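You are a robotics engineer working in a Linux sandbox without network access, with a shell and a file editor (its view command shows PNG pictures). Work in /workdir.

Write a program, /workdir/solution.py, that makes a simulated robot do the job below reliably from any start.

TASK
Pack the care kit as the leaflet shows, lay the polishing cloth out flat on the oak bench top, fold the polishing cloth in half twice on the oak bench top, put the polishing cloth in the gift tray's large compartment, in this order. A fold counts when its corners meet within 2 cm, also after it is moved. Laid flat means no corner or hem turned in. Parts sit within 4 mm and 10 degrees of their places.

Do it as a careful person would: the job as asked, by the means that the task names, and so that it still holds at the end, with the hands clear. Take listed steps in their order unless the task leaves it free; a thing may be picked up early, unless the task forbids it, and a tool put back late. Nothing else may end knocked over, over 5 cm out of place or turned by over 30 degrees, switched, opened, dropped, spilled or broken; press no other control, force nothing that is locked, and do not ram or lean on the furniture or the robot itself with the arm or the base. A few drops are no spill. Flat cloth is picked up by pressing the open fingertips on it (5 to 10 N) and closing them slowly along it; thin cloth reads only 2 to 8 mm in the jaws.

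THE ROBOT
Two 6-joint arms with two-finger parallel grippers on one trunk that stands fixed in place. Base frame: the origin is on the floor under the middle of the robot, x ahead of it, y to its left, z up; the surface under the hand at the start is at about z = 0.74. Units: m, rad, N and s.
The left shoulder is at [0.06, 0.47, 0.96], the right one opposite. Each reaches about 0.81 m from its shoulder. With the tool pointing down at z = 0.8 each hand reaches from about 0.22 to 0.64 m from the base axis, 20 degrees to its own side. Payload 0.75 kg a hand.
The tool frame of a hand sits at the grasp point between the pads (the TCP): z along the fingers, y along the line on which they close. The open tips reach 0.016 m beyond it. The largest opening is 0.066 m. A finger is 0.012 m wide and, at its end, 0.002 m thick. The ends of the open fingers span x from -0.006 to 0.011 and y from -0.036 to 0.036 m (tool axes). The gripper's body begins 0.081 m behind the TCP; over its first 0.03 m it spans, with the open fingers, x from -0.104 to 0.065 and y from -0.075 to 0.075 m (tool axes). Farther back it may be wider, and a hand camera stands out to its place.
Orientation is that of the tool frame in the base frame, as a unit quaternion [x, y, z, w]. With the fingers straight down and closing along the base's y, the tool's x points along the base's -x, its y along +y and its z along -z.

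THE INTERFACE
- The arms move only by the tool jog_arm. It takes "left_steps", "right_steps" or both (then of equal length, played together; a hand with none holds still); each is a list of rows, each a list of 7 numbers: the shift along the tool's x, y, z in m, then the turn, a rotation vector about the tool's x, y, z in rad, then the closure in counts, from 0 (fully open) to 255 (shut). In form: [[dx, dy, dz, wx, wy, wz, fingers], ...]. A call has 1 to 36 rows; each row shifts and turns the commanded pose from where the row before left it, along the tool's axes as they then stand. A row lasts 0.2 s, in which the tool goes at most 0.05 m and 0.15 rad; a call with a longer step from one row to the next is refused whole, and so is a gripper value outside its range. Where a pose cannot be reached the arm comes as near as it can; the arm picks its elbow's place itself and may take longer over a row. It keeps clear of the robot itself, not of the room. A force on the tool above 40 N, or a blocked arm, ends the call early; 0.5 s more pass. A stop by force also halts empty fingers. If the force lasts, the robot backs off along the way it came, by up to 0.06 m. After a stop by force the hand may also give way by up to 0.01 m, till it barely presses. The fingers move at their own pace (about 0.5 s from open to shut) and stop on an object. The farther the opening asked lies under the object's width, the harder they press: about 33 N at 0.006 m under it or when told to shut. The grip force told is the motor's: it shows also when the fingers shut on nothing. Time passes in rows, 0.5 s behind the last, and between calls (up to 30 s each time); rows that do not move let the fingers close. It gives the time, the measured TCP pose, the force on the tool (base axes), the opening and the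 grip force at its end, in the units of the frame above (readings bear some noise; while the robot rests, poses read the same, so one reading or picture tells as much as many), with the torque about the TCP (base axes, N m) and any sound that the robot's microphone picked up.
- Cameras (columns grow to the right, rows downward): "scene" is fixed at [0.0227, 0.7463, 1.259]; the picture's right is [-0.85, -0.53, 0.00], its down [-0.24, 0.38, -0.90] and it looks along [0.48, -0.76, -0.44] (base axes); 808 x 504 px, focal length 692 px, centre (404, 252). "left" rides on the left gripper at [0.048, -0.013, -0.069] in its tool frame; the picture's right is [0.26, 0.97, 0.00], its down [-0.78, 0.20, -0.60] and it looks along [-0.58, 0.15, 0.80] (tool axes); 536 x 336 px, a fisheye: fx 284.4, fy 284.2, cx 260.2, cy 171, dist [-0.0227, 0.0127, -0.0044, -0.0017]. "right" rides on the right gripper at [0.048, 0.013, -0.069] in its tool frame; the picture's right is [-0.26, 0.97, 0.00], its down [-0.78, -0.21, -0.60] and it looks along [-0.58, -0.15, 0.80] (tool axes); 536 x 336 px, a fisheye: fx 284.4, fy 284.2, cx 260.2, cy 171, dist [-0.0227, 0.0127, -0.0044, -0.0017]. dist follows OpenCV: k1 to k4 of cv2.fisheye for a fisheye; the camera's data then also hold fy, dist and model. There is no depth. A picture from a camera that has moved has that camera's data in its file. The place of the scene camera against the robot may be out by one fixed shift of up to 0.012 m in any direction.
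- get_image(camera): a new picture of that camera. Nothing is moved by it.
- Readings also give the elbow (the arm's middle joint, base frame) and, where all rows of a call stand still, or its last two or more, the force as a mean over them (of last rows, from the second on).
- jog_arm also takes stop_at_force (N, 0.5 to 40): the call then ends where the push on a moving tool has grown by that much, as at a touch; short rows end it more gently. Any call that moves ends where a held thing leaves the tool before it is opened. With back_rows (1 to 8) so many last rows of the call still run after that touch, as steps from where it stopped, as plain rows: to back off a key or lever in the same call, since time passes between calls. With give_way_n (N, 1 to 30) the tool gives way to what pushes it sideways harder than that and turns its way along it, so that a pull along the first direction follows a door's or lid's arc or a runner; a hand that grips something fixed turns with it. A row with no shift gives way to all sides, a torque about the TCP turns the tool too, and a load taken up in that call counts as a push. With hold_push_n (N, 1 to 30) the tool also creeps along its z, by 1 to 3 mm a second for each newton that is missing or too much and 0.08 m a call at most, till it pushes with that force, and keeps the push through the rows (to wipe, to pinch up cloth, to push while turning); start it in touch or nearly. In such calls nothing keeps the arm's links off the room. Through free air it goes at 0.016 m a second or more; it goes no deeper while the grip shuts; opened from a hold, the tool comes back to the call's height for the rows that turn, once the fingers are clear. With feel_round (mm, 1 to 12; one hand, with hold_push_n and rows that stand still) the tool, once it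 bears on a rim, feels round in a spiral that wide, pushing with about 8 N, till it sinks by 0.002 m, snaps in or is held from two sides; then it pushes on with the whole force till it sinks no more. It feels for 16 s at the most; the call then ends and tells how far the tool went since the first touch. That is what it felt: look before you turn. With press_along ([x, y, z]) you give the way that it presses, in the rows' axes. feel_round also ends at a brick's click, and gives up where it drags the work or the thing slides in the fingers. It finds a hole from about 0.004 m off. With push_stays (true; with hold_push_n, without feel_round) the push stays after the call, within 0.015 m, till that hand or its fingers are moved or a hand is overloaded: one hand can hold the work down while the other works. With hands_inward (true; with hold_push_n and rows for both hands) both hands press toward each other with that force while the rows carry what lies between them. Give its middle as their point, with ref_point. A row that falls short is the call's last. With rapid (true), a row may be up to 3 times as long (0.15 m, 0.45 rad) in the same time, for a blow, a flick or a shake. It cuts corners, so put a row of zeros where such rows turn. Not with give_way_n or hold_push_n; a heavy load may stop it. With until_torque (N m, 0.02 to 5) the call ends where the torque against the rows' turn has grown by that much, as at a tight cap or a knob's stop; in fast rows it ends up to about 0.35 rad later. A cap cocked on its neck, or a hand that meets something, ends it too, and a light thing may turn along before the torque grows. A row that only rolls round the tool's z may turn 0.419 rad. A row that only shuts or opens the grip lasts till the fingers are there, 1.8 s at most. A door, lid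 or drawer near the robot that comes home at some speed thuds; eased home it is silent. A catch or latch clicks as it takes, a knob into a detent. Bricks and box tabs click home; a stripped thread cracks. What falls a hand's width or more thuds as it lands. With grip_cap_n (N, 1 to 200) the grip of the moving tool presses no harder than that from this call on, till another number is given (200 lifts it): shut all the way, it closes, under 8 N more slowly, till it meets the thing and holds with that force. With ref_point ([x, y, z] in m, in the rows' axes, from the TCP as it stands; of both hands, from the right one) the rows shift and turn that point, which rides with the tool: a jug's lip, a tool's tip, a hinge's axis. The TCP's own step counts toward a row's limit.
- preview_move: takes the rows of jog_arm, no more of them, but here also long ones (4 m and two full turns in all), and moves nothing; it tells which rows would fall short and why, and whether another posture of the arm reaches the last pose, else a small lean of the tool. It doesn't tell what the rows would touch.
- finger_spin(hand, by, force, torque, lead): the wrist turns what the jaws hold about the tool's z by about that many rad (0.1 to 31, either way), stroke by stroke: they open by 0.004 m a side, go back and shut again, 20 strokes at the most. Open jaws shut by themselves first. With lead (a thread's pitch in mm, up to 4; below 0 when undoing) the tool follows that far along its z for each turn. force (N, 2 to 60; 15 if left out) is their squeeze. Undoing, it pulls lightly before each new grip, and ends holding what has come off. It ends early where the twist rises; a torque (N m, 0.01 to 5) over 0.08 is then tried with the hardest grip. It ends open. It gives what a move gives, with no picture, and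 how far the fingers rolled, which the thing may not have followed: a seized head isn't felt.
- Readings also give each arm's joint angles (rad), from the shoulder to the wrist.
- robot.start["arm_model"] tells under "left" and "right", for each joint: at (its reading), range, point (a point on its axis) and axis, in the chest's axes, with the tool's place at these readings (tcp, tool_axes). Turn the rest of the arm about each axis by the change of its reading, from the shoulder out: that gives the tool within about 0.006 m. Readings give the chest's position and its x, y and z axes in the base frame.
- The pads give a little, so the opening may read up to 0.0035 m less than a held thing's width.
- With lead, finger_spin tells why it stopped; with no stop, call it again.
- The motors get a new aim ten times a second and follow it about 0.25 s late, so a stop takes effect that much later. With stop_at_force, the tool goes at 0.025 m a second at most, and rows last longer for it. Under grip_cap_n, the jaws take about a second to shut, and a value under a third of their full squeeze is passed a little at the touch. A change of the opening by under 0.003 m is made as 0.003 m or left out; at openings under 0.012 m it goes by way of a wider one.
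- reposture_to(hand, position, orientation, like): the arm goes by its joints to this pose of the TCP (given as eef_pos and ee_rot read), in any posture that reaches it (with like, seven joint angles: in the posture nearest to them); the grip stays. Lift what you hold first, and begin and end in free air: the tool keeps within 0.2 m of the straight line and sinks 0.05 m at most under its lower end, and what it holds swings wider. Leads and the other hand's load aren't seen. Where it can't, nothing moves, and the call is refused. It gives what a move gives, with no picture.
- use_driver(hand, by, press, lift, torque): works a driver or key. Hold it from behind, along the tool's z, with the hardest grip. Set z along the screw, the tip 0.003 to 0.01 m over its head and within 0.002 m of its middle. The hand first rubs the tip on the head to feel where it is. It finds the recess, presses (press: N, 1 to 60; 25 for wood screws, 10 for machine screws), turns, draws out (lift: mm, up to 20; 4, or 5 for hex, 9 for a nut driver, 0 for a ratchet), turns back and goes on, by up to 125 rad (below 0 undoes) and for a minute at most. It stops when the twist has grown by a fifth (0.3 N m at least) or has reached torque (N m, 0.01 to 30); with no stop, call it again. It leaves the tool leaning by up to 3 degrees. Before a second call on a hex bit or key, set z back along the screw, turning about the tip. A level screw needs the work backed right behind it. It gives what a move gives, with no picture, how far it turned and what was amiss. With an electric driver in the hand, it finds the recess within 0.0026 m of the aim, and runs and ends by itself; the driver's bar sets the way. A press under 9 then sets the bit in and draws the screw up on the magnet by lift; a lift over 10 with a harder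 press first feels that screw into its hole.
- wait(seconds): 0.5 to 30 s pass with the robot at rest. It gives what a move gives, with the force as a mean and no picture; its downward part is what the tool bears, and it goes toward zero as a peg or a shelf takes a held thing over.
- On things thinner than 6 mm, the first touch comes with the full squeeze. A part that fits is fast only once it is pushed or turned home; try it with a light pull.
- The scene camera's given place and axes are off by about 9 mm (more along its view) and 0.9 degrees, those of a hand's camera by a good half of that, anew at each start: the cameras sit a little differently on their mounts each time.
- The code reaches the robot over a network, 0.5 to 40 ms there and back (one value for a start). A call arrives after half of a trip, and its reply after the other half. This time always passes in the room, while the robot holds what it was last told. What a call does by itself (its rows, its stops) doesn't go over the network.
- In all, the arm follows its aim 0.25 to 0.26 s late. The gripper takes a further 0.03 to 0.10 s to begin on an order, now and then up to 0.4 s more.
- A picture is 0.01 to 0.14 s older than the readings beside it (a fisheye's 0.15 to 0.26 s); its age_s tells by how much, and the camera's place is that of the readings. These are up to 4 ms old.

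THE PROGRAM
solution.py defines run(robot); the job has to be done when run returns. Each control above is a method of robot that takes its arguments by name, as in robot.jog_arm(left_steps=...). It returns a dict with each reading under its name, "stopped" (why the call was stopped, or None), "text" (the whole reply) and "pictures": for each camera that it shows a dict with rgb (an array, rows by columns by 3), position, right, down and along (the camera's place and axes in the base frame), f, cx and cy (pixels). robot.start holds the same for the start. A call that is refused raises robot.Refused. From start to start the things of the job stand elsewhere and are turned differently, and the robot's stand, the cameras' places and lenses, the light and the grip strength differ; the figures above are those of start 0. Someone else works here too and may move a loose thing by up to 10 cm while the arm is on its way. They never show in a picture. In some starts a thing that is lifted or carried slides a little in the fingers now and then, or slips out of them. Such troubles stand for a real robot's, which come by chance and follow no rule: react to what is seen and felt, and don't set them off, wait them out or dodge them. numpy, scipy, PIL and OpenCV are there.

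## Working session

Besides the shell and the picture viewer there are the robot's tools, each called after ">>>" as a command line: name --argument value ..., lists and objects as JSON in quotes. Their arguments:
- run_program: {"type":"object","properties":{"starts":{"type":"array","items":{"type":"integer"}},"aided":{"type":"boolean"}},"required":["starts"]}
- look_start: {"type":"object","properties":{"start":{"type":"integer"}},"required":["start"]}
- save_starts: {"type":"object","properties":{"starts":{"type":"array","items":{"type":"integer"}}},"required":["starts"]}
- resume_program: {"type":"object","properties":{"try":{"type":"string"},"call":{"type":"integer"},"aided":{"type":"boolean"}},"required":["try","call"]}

Start 0 reads:
clock: 0.0
left_eef_pos: [0.4211, 0.2257, 0.9929]
left_ee_rot: [0.0, 1.0, 0.003, -0.004]
left_ft_force: [0.1, 1.0, 0.0]
left_ft_torque: [0.04, 0.01, -0.04]
left_width: 0.066
left_grasp_force: 0.1
left_joint angles: [0.595, 0.283, 0.0, 1.417, 0.0, 1.454, 0.593]
left_elbow: [0.1771, 0.3909, 1.231]
right_eef_pos: [0.3408, -0.0955, 1.0252]
right_ee_rot: [-0.001, 1.0, -0.006, -0.004]
right_ft_force: [0.1, 1.0, -0.1]
right_ft_torque: [0.05, 0.02, 0.01]
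right_width: 0.066
right_grasp_force: 0.2
right_joint angles: [0.927, 0.398, 0.0, 1.134, 0.0, 1.623, 0.925]
right_elbow: [0.1631, -0.333, 1.214]
chest position: [0.0001, -0.0, 0.96]
chest axes: [[1.0, 0.0, 0.0], [0.0, 1.0, 0.0], [0.0, 0.0, 1.0]]
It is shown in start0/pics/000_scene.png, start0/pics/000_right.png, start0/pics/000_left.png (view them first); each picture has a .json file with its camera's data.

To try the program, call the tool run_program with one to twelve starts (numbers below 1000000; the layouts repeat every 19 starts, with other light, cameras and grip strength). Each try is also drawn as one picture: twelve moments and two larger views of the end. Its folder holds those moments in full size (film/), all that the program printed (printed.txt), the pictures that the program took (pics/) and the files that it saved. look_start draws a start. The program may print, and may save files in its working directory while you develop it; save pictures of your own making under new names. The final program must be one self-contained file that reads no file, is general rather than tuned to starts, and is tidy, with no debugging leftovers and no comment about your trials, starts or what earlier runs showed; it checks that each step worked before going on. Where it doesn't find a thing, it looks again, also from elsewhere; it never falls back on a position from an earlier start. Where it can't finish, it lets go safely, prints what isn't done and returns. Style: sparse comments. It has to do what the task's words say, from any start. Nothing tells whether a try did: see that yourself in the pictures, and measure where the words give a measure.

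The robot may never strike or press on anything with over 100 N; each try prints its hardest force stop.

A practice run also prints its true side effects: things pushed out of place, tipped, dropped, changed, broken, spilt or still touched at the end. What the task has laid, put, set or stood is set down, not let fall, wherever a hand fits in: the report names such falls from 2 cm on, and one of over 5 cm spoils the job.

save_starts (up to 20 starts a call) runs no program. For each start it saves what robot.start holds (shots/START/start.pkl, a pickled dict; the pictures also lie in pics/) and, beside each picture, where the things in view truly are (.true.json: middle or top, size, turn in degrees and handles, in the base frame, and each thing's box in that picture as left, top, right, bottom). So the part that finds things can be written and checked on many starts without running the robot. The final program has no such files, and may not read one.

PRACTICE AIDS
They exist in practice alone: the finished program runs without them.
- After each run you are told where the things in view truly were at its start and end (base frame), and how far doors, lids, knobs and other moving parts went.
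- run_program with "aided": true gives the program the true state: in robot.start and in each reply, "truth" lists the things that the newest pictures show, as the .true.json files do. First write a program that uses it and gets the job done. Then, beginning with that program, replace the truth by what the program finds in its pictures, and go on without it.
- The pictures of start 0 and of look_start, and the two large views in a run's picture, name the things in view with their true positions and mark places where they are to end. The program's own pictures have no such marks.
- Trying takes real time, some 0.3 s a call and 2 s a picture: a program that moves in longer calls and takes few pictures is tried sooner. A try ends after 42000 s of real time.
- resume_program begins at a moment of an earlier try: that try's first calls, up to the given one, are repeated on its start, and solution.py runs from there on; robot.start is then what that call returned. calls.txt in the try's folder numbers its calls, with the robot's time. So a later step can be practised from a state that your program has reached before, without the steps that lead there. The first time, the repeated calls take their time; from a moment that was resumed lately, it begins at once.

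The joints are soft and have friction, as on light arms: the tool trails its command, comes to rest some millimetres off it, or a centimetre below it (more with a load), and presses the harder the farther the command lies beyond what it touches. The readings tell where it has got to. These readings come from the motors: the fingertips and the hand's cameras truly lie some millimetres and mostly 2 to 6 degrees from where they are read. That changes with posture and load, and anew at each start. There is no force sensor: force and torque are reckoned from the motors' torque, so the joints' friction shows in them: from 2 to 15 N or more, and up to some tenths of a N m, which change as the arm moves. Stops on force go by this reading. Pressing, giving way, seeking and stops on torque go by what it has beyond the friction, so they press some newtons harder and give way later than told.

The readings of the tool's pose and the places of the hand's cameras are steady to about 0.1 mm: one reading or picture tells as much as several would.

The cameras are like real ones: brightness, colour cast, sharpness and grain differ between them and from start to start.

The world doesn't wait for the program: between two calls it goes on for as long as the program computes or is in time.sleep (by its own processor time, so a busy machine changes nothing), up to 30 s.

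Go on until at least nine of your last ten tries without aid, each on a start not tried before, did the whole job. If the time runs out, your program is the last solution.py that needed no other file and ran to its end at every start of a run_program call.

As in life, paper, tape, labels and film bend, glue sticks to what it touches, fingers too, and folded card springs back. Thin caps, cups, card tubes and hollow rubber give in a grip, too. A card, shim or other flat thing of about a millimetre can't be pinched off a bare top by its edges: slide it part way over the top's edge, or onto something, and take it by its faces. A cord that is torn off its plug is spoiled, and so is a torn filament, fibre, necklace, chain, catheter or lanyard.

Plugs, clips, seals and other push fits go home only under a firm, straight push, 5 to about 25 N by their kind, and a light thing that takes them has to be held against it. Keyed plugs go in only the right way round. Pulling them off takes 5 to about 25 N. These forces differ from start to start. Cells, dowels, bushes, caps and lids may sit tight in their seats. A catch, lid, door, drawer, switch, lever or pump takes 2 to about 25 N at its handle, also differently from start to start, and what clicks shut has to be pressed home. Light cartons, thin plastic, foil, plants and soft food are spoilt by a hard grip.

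```bash
cd /workdir; ls -laR . | head -50; cat start0/pics/*.json; nproc; free -g; python3 -c "import cv2, scipy, numpy; print(cv2.__version__, scipy.__version__, numpy.__version__)"; python3 --version
```

```text
.:
total 16
drwxr-xr-x  4 agent agent 4096 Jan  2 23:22 .
drwxr-xr-x 22 root  root  4096 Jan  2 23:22 ..
drwxr-xr-x  2 agent agent 4096 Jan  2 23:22 pics
drwxr-xr-x  3 agent agent 4096 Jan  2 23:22 start0

./pics:
total 8
drwxr-xr-x 2 agent agent 4096 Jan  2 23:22 .
drwxr-xr-x 4 agent agent 4096 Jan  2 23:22 ..

./start0:
total 12
drwxr-xr-x 3 agent agent 4096 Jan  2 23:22 .
drwxr-xr-x 4 agent agent 4096 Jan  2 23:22 ..
drwxr-xr-x 2 agent agent 4096 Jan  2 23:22 pics

./start0/pics:
total 1204
drwxr-xr-x 2 agent agent   4096 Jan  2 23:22 .
drwxr-xr-x 3 agent agent   4096 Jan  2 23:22 ..
-rw-r--r-- 1 agent agent    274 Jan  1  1970 000_left.json
-rw-r--r-- 1 agent agent 257783 Jan  1  1970 000_left.png
-rw-r--r-- 1 agent agent    278 Jan  1  1970 000_right.json
-rw-r--r-- 1 agent agent 276123 Jan  1  1970 000_right.png
-rw-r--r-- 1 agent agent    198 Jan  1  1970 000_scene.json
-rw-r--r-- 1 agent agent 675347 Jan  1  1970 000_scene.png
{"position": [0.3736, 0.2122, 1.063], "right": [-0.2552, 0.9668, 0.0102], "down": [0.7818, 0.2001, 0.5905], "along": [0.5689, 0.1586, -0.807], "f": 284.4, "cx": 260.2, "cy": 171.0, "fy": 284.2, "dist": [-0.0227, 0.0127, -0.0044, -0.0017], "model": "fisheye", "age_s": 0.236}{"position": [0.2936, -0.0824, 1.0946], "right": [0.2538, 0.9672, -0.0141], "down": [0.7819, -0.1966, 0.5917], "along": [0.5695, -0.1611, -0.806], "f": 284.4, "cx": 260.2, "cy": 171.0, "fy": 284.2, "dist": [-0.0227, 0.0127, -0.0044, -0.0017], "model": "fisheye", "age_s": 0.169}{"position": [0.0227, 0.7463, 1.259], "right": [-0.8471, -0.5314, 0.0], "down": [-0.2358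, 0.3758, -0.8962], "along": [0.4763, -0.7592, -0.4437], "f": 692.4, "cx": 404.0, "cy": 252.0, "age_s": 0.134}2
               total        used        free      shared  buff/cache   available
Mem:               3           0           3           0           0           3
Swap:              0           0           0
4.12.0 1.16.1 2.3.5
Python 3.13.15
```

View /workdir/start0/pics/000_scene.png

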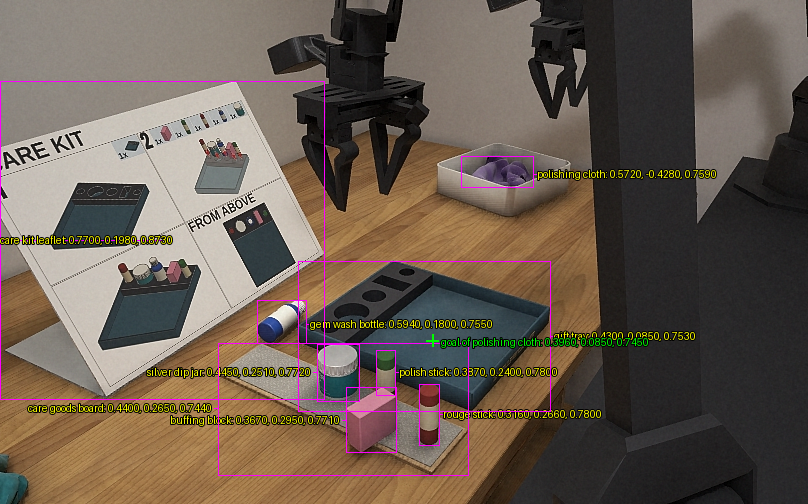

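View /workdir/start0/pics/000_right.png

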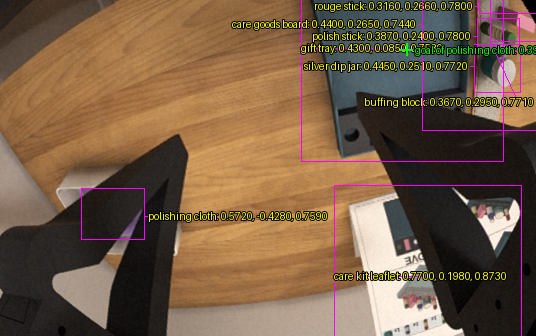

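View /workdir/start0/pics/000_left.png

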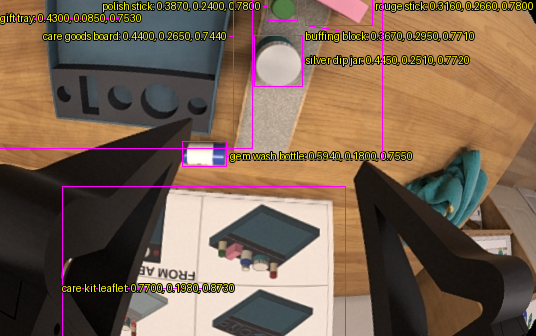

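>>> save_starts --starts '[0,1,2,3,4,5,6,7,8,9,10,11,12,13,14,15,16,17,18,19]'

```text
shots/0: start.pkl, pics/000_scene.true.json, pics/000_right.true.json, pics/000_left.true.json
shots/1: start.pkl, pics/000_scene.true.json, pics/000_right.true.json, pics/000_left.true.json
shots/2: start.pkl, pics/000_scene.true.json, pics/000_right.true.json, pics/000_left.true.json
shots/3: start.pkl, pics/000_scene.true.json, pics/000_right.true.json, pics/000_left.true.json
shots/4: start.pkl, pics/000_scene.true.json, pics/000_right.true.json, pics/000_left.true.json
shots/5: start.pkl, pics/000_scene.true.json, pics/000_right.true.json, pics/000_left.true.json
shots/6: start.pkl, pics/000_scene.true.json, pics/000_right.true.json, pics/000_left.true.json
shots/7: start.pkl, pics/000_scene.true.json, pics/000_right.true.json, pics/000_left.true.json
shots/8: start.pkl, pics/000_scene.true.json, pics/000_right.true.json, pics/000_left.true.json
shots/9: start.pkl, pics/000_scene.true.json, pics/000_right.true.json, pics/000_left.true.json
shots/10: start.pkl, pics/000_scene.true.json, pics/000_right.true.json, pics/000_left.true.json
shots/11: start.pkl, pics/000_scene.true.json, pics/000_right.true.json, pics/000_left.true.json
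shots/12: start.pkl, pics/000_scene.true.json, pics/000_right.true.json, pics/000_left.true.json
shots/13: start.pkl, pics/000_scene.true.json, pics/000_right.true.json, pics/000_left.true.json
shots/14: start.pkl, pics/000_scene.true.json, pics/000_right.true.json, pics/000_left.true.json
shots/15: start.pkl, pics/000_scene.true.json, pics/000_right.true.json, pics/000_left.true.json
shots/16: start.pkl, pics/000_scene.true.json, pics/000_right.true.json, pics/000_left.true.json
shots/17: start.pkl, pics/000_scene.true.json, pics/000_right.true.json, pics/000_left.true.json
shots/18: start.pkl, pics/000_scene.true.json, pics/000_right.true.json, pics/000_left.true.json
shots/19: start.pkl, pics/000_scene.true.json, pics/000_right.true.json, pics/000_left.true.json
```

```bash
cd /workdir; ls -R shots/0; for f in shots/0/pics/*.true.json; do echo $f; cat $f; echo; done; python3 -c "
import pickle
d=pickle.load(open('shots/0/start.pkl','rb'))
for k,v in d.items():
    if k=='pictures':
        for c,p in v.items(): print(c,{a:(b if a!='rgb' else b.shape) for a,b in p.items()})
    else: print(k,repr(v))
"
```

```text
shots/0:
pics
start.pkl

shots/0/pics:
000_left.json
000_left.png
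000_left.true.json
000_right.json
000_right.png
000_right.true.json
000_scene.json
000_scene.png
000_scene.true.json
shots/0/pics/000_left.true.json
{"time_s": 0.0, "things": [{"name": "silver dip jar", "centre": [0.445, 0.251, 0.772], "size": [0.044, 0.044, 0.048], "yaw": 136.0, "tilt": 0, "foot_top_z": [0.748, 0.796], "box": [254, 35, 302, 86]}, {"name": "gem wash bottle", "centre": [0.594, 0.18, 0.755], "size": [0.03, 0.03, 0.076], "yaw": -173.0, "tilt": 90, "foot_top_z": [0.738, 0.772], "box": [182, 141, 226, 166]}, {"name": "rouge stick", "centre": [0.316, 0.266, 0.78], "size": [0.02, 0.02, 0.064], "yaw": 77.0, "tilt": 0, "foot_top_z": [0.748, 0.812], "box": [304, -71, 348, -40]}, {"name": "polish stick", "centre": [0.387, 0.24, 0.78], "size": [0.02, 0.02, 0.064], "yaw": 2.0, "tilt": 0, "foot_top_z": [0.748, 0.812], "box": [267, -7, 297, 20]}, {"name": "buffing block", "centre": [0.367, 0.295, 0.771], "size": [0.022, 0.05, 0.046], "yaw": 167.0, "tilt": 0, "foot_top_z": [0.748, 0.794], "box": [305, -21, 372, 25]}, {"name": "polishing cloth", "centre": [0.572, -0.428, 0.759], "corners": [[0.464, -0.491, 0.745], [0.63, -0.525, 0.757], [0.676, -0.353, 0.781], [0.496, -0.334, 0.745]], "top_z": 0.784, "own_corners": [[0.676, -0.353, 0.781], [0.496, -0.334, 0.745], [0.464, -0.491, 0.745], [0.646, -0.5, 0.747]], "lies_open": 0.4}, {"name": "oak bench top", "top": [0.645, 0.085, 0.74], "size": [1.42, 0.78], "yaw": -90.0}, {"name": "gift tray's large compartment", "top": [0.396, 0.085, 0.745], "size": [0.21, 0.175], "yaw": -90.0}, {"name": "care goods board", "centre": [0.44, 0.265, 0.744], "size": [0.075, 0.3, 0.008], "yaw": -90.0, "tilt": 0, "foot_top_z": [0.74, 0.748], "box": [233, -82, 382, 159]}, {"name": "gift tray", "centre": [0.43, 0.085, 0.753], "size": [0.22, 0.254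, 0.026], "yaw": -90.0, "tilt": 0, "foot_top_z": [0.74, 0.766], "box": [-13, -122, 252, 148]}, {"name": "care kit leaflet", "centre": [0.77, 0.198, 0.873], "size": [0.42, 0.193, 0.265], "yaw": -87.0, "tilt": 0, "foot_top_z": [0.74, 1.005], "box": [62, 186, 345, 386]}]}
shots/0/pics/000_right.true.json
{"time_s": 0.0, "things": [{"name": "silver dip jar", "centre": [0.445, 0.251, 0.772], "size": [0.044, 0.044, 0.048], "yaw": 136.0, "tilt": 0, "foot_top_z": [0.748, 0.796], "box": [474, 44, 520, 92]}, {"name": "gem wash bottle", "centre": [0.594, 0.18, 0.755], "size": [0.03, 0.03, 0.076], "yaw": -173.0, "tilt": 90, "foot_top_z": [0.738, 0.772]}, {"name": "rouge stick", "centre": [0.316, 0.266, 0.78], "size": [0.02, 0.02, 0.064], "yaw": 77.0, "tilt": 0, "foot_top_z": [0.748, 0.812], "box": [479, -40, 536, 13]}, {"name": "polish stick", "centre": [0.387, 0.24, 0.78], "size": [0.02, 0.02, 0.064], "yaw": 2.0, "tilt": 0, "foot_top_z": [0.748, 0.812], "box": [477, 18, 519, 50]}, {"name": "buffing block", "centre": [0.367, 0.295, 0.771], "size": [0.022, 0.05, 0.046], "yaw": 167.0, "tilt": 0, "foot_top_z": [0.748, 0.794], "box": [490, -3, 541, 41]}, {"name": "polishing cloth", "centre": [0.572, -0.428, 0.759], "corners": [[0.464, -0.491, 0.745], [0.63, -0.525, 0.757], [0.676, -0.353, 0.781], [0.496, -0.334, 0.745]], "top_z": 0.784, "own_corners": [[0.676, -0.353, 0.781], [0.496, -0.334, 0.745], [0.464, -0.491, 0.745], [0.646, -0.5, 0.747]], "lies_open": 0.4, "box": [81, 188, 144, 239]}, {"name": "oak bench top", "top": [0.645, 0.085, 0.74], "size": [1.42, 0.78], "yaw": -90.0}, {"name": "gift tray's large compartment", "top": [0.396, 0.085, 0.745], "size": [0.21, 0.175], "yaw": -90.0}, {"name": "care goods board", "centre": [0.44, 0.265, 0.744], "size": [0.075, 0.3, 0.008], "yaw": -90.0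, "tilt": 0, "foot_top_z": [0.74, 0.748], "box": [422, -68, 549, 130]}, {"name": "gift tray", "centre": [0.43, 0.085, 0.753], "size": [0.22, 0.254, 0.026], "yaw": -90.0, "tilt": 0, "foot_top_z": [0.74, 0.766], "box": [301, -65, 503, 161]}, {"name": "care kit leaflet", "centre": [0.77, 0.198, 0.873], "size": [0.42, 0.193, 0.265], "yaw": -87.0, "tilt": 0, "foot_top_z": [0.74, 1.005], "box": [334, 185, 521, 367]}]}
shots/0/pics/000_scene.true.json
{"time_s": 0.0, "things": [{"name": "silver dip jar", "centre": [0.445, 0.251, 0.772], "size": [0.044, 0.044, 0.048], "yaw": 136.0, "tilt": 0, "foot_top_z": [0.748, 0.796], "box": [317, 344, 359, 401]}, {"name": "gem wash bottle", "centre": [0.594, 0.18, 0.755], "size": [0.03, 0.03, 0.076], "yaw": -173.0, "tilt": 90, "foot_top_z": [0.738, 0.772], "box": [257, 300, 306, 343]}, {"name": "rouge stick", "centre": [0.316, 0.266, 0.78], "size": [0.02, 0.02, 0.064], "yaw": 77.0, "tilt": 0, "foot_top_z": [0.748, 0.812], "box": [419, 384, 439, 445]}, {"name": "polish stick", "centre": [0.387, 0.24, 0.78], "size": [0.02, 0.02, 0.064], "yaw": 2.0, "tilt": 0, "foot_top_z": [0.748, 0.812], "box": [376, 350, 395, 395]}, {"name": "buffing block", "centre": [0.367, 0.295, 0.771], "size": [0.022, 0.05, 0.046], "yaw": 167.0, "tilt": 0, "foot_top_z": [0.748, 0.794], "box": [346, 387, 396, 452]}, {"name": "polishing cloth", "centre": [0.572, -0.428, 0.759], "corners": [[0.464, -0.491, 0.745], [0.63, -0.525, 0.757], [0.676, -0.353, 0.781], [0.496, -0.334, 0.745]], "top_z": 0.784, "own_corners": [[0.676, -0.353, 0.781], [0.496, -0.334, 0.745], [0.464, -0.491, 0.745], [0.646, -0.5, 0.747]], "lies_open": 0.4, "box": [461, 156, 533, 187]}, {"name": "oak bench top", "top": [0.645, 0.085, 0.74], "size": [1.42, 0.78], "yaw": -90.0}, {"name": "gift tray's large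 compartment", "top": [0.396, 0.085, 0.745], "size": [0.21, 0.175], "yaw": -90.0}, {"name": "care goods board", "centre": [0.44, 0.265, 0.744], "size": [0.075, 0.3, 0.008], "yaw": -90.0, "tilt": 0, "foot_top_z": [0.74, 0.748], "box": [218, 343, 468, 475]}, {"name": "gift tray", "centre": [0.43, 0.085, 0.753], "size": [0.22, 0.254, 0.026], "yaw": -90.0, "tilt": 0, "foot_top_z": [0.74, 0.766], "box": [298, 261, 550, 411]}, {"name": "care kit leaflet", "centre": [0.77, 0.198, 0.873], "size": [0.42, 0.193, 0.265], "yaw": -87.0, "tilt": 0, "foot_top_z": [0.74, 1.005], "box": [0, 81, 324, 399]}]}
stopped None
text 'clock: 0.0\nleft_eef_pos: [0.4211, 0.2257, 0.9929]\nleft_ee_rot: [0.0, 1.0, 0.003, -0.004]\nleft_ft_force: [0.1, 1.0, 0.0]\nleft_ft_torque: [0.04, 0.01, -0.04]\nleft_width: 0.066\nleft_grasp_force: 0.1\nleft_joint angles: [0.595, 0.283, 0.0, 1.417, 0.0, 1.454, 0.593]\nleft_elbow: [0.1771, 0.3909, 1.231]\nright_eef_pos: [0.3408, -0.0955, 1.0252]\nright_ee_rot: [-0.001, 1.0, -0.006, -0.004]\nright_ft_force: [0.1, 1.0, -0.1]\nright_ft_torque: [0.05, 0.02, 0.01]\nright_width: 0.066\nright_grasp_force: 0.2\nright_joint angles: [0.927, 0.398, 0.0, 1.134, 0.0, 1.623, 0.925]\nright_elbow: [0.1631, -0.333, 1.214]\nchest position: [0.0001, -0.0, 0.96]\nchest axes: [[1.0, 0.0, 0.0], [0.0, 1.0, 0.0], [0.0, 0.0, 1.0]]'
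clock 0.0
left_eef_pos [0.4211, 0.2257, 0.9929]
left_ee_rot [0.0, 1.0, 0.003, -0.004]
left_ft_force [0.1, 1.0, 0.0]
left_ft_torque [0.04, 0.01, -0.04]
left_width 0.066
left_grasp_force 0.1
left_joint angles [0.595, 0.283, 0.0, 1.417, 0.0, 1.454, 0.593]
left_elbow [0.1771, 0.3909, 1.231]
right_eef_pos [0.3408, -0.0955, 1.0252]
right_ee_rot [-0.001, 1.0, -0.006, -0.004]
right_ft_force [0.1, 1.0, -0.1]
right_ft_torque [0.05, 0.02, 0.01]
right_width 0.066
right_grasp_force 0.2
right_joint angles [0.927, 0.398, 0.0, 1.134, 0.0, 1.623, 0.925]
right_elbow [0.1631, -0.333, 1.214]
chest position [0.0001, -0.0, 0.96]
chest axes [[1.0, 0.0, 0.0], [0.0, 1.0, 0.0], [0.0, 0.0, 1.0]]
scene {'position': array([0.0227, 0.7463, 1.259 ]), 'right': array([-0.8471, -0.5314,  0.    ]), 'down': array([-0.2358,  0.3758, -0.8962]), 'along': array([ 0.4763, -0.7592, -0.4437]), 'f': 692.4, 'cx': 404.0, 'cy': 252.0, 'age_s': 0.134, 'rgb': (504, 808, 3)}
right {'position': array([ 0.2936, -0.0824,  1.0946]), 'right': array([ 0.2538,  0.9672, -0.0141]), 'down': array([ 0.7819, -0.1966,  0.5917]), 'along': array([ 0.5695, -0.1611, -0.806 ]), 'f': 284.4, 'cx': 260.2, 'cy': 171.0, 'fy': 284.2, 'dist': array([-0.0227,  0.0127, -0.0044, -0.0017]), 'model': 'fisheye', 'age_s': 0.169, 'rgb': (336, 536, 3)}
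left {'position': array([0.3736, 0.2122, 1.063 ]), 'right': array([-0.2552,  0.9668,  0.0102]), 'down': array([0.7818, 0.2001, 0.5905]), 'along': array([ 0.5689,  0.1586, -0.807 ]), 'f': 284.4, 'cx': 260.2, 'cy': 171.0, 'fy': 284.2, 'dist': array([-0.0227,  0.0127, -0.0044, -0.0017]), 'model': 'fisheye', 'age_s': 0.236, 'rgb': (336, 536, 3)}
arm_model {'left': {'at': [0.59498, 0.28292, 0.0, 1.41773, -0.0007, 1.45351, 0.59359], 'range': [[-3.05433, 3.05433], [-1.81514, 1.22173], [0.0, 0.0], [0.03491, 3.10669], [-3.05433, 3.05433], [-1.8326, 2.19911], [-3.05433, 3.05433]], 'point': [[0.06, 0.47, -0.048], [0.06, 0.47, 0.0], [0.06, 0.47, 0.0], [0.1767, 0.391, 0.2715], [0.3409, 0.2798, 0.2456], [0.423, 0.2243, 0.2326], [0.422, 0.2251, 0.1279]], 'axis': [[0.0, 0.0, -1.0], [0.5605, 0.8281, 0.0], [0.0, 0.0, 0.0], [0.5605, 0.8281, 0.0], [-0.8212, 0.5558, 0.1294], [0.5606, 0.8281, 0.0007], [0.01, -0.0076, 0.9999]], 'slides': [False, False, False, False, False, False, False], 'tcp': [0.4211, 0.2258, 0.0329], 'tool_axes': [[-1.0, 0.0007, 0.0092], [0.0008, 1.0, 0.0076], [-0.0092, 0.0076, -0.9999]]}, 'right': {'at': [0.92729, 0.39776, 0.0, 1.13534, 0.0, 1.62385, 0.9245], 'range': [[-3.05433, 3.05433], [-1.81514, 1.22173], [0.0, 0.0], [0.03491, 3.10669], [-3.05433, 3.05433], [-1.8326, 2.19911], [-3.05433, 3.05433]], 'point': [[0.06, -0.47, -0.0481], [0.06, -0.47, 0.0], [0.06, -0.47, 0.0], [0.1627, -0.3331, 0.2535], [0.2826, -0.1732, 0.2611], [0.3425, -0.0933, 0.2648], [0.3416, -0.0946, 0.1601]], 'axis': [[0.0, 0.0, 1.0], [-0.8, 0.6, 0.0], [0.0, 0.0, 0.0], [-0.8, 0.6, 0.0], [0.5996, 0.7994, 0.0377], [-0.8, 0.6, 0.0], [-0.0092, -0.0123, -0.9999]], 'slides': [False, False, False, False, False, False, False], 'tcp': [0.3408, -0.0957, 0.0651], 'tool_axes': [[-1.0, -0.002, 0.0085], [-0.0021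, 0.9999, -0.0122], [-0.0084, -0.0122, -0.9999]]}}
```

```bash
cd /workdir; mkdir -p tmp; python3 -c "
import cv2, numpy as np
for g in range(5):
    ims=[cv2.imread(f'shots/{i}/pics/000_scene.png') for i in range(g*4,g*4+4)]
    for i,im in enumerate(ims): cv2.putText(im,str(g*4+i),(5,25),0,0.9,(0,255,255),2)
    print([im.shape for im in ims])
    cv2.imwrite(f'tmp/sc{g}.png',np.vstack([np.hstack(ims[:2]),np.hstack(ims[2:])]))
"
```

```text
[(504, 808, 3), (504, 808, 3), (504, 808, 3), (504, 808, 3)]
[(504, 808, 3), (504, 808, 3), (504, 808, 3), (504, 808, 3)]
[(504, 808, 3), (504, 808, 3), (504, 808, 3), (504, 808, 3)]
[(504, 808, 3), (504, 808, 3), (504, 808, 3), (504, 808, 3)]
[(504, 808, 3), (504, 808, 3), (504, 808, 3), (504, 808, 3)]
```

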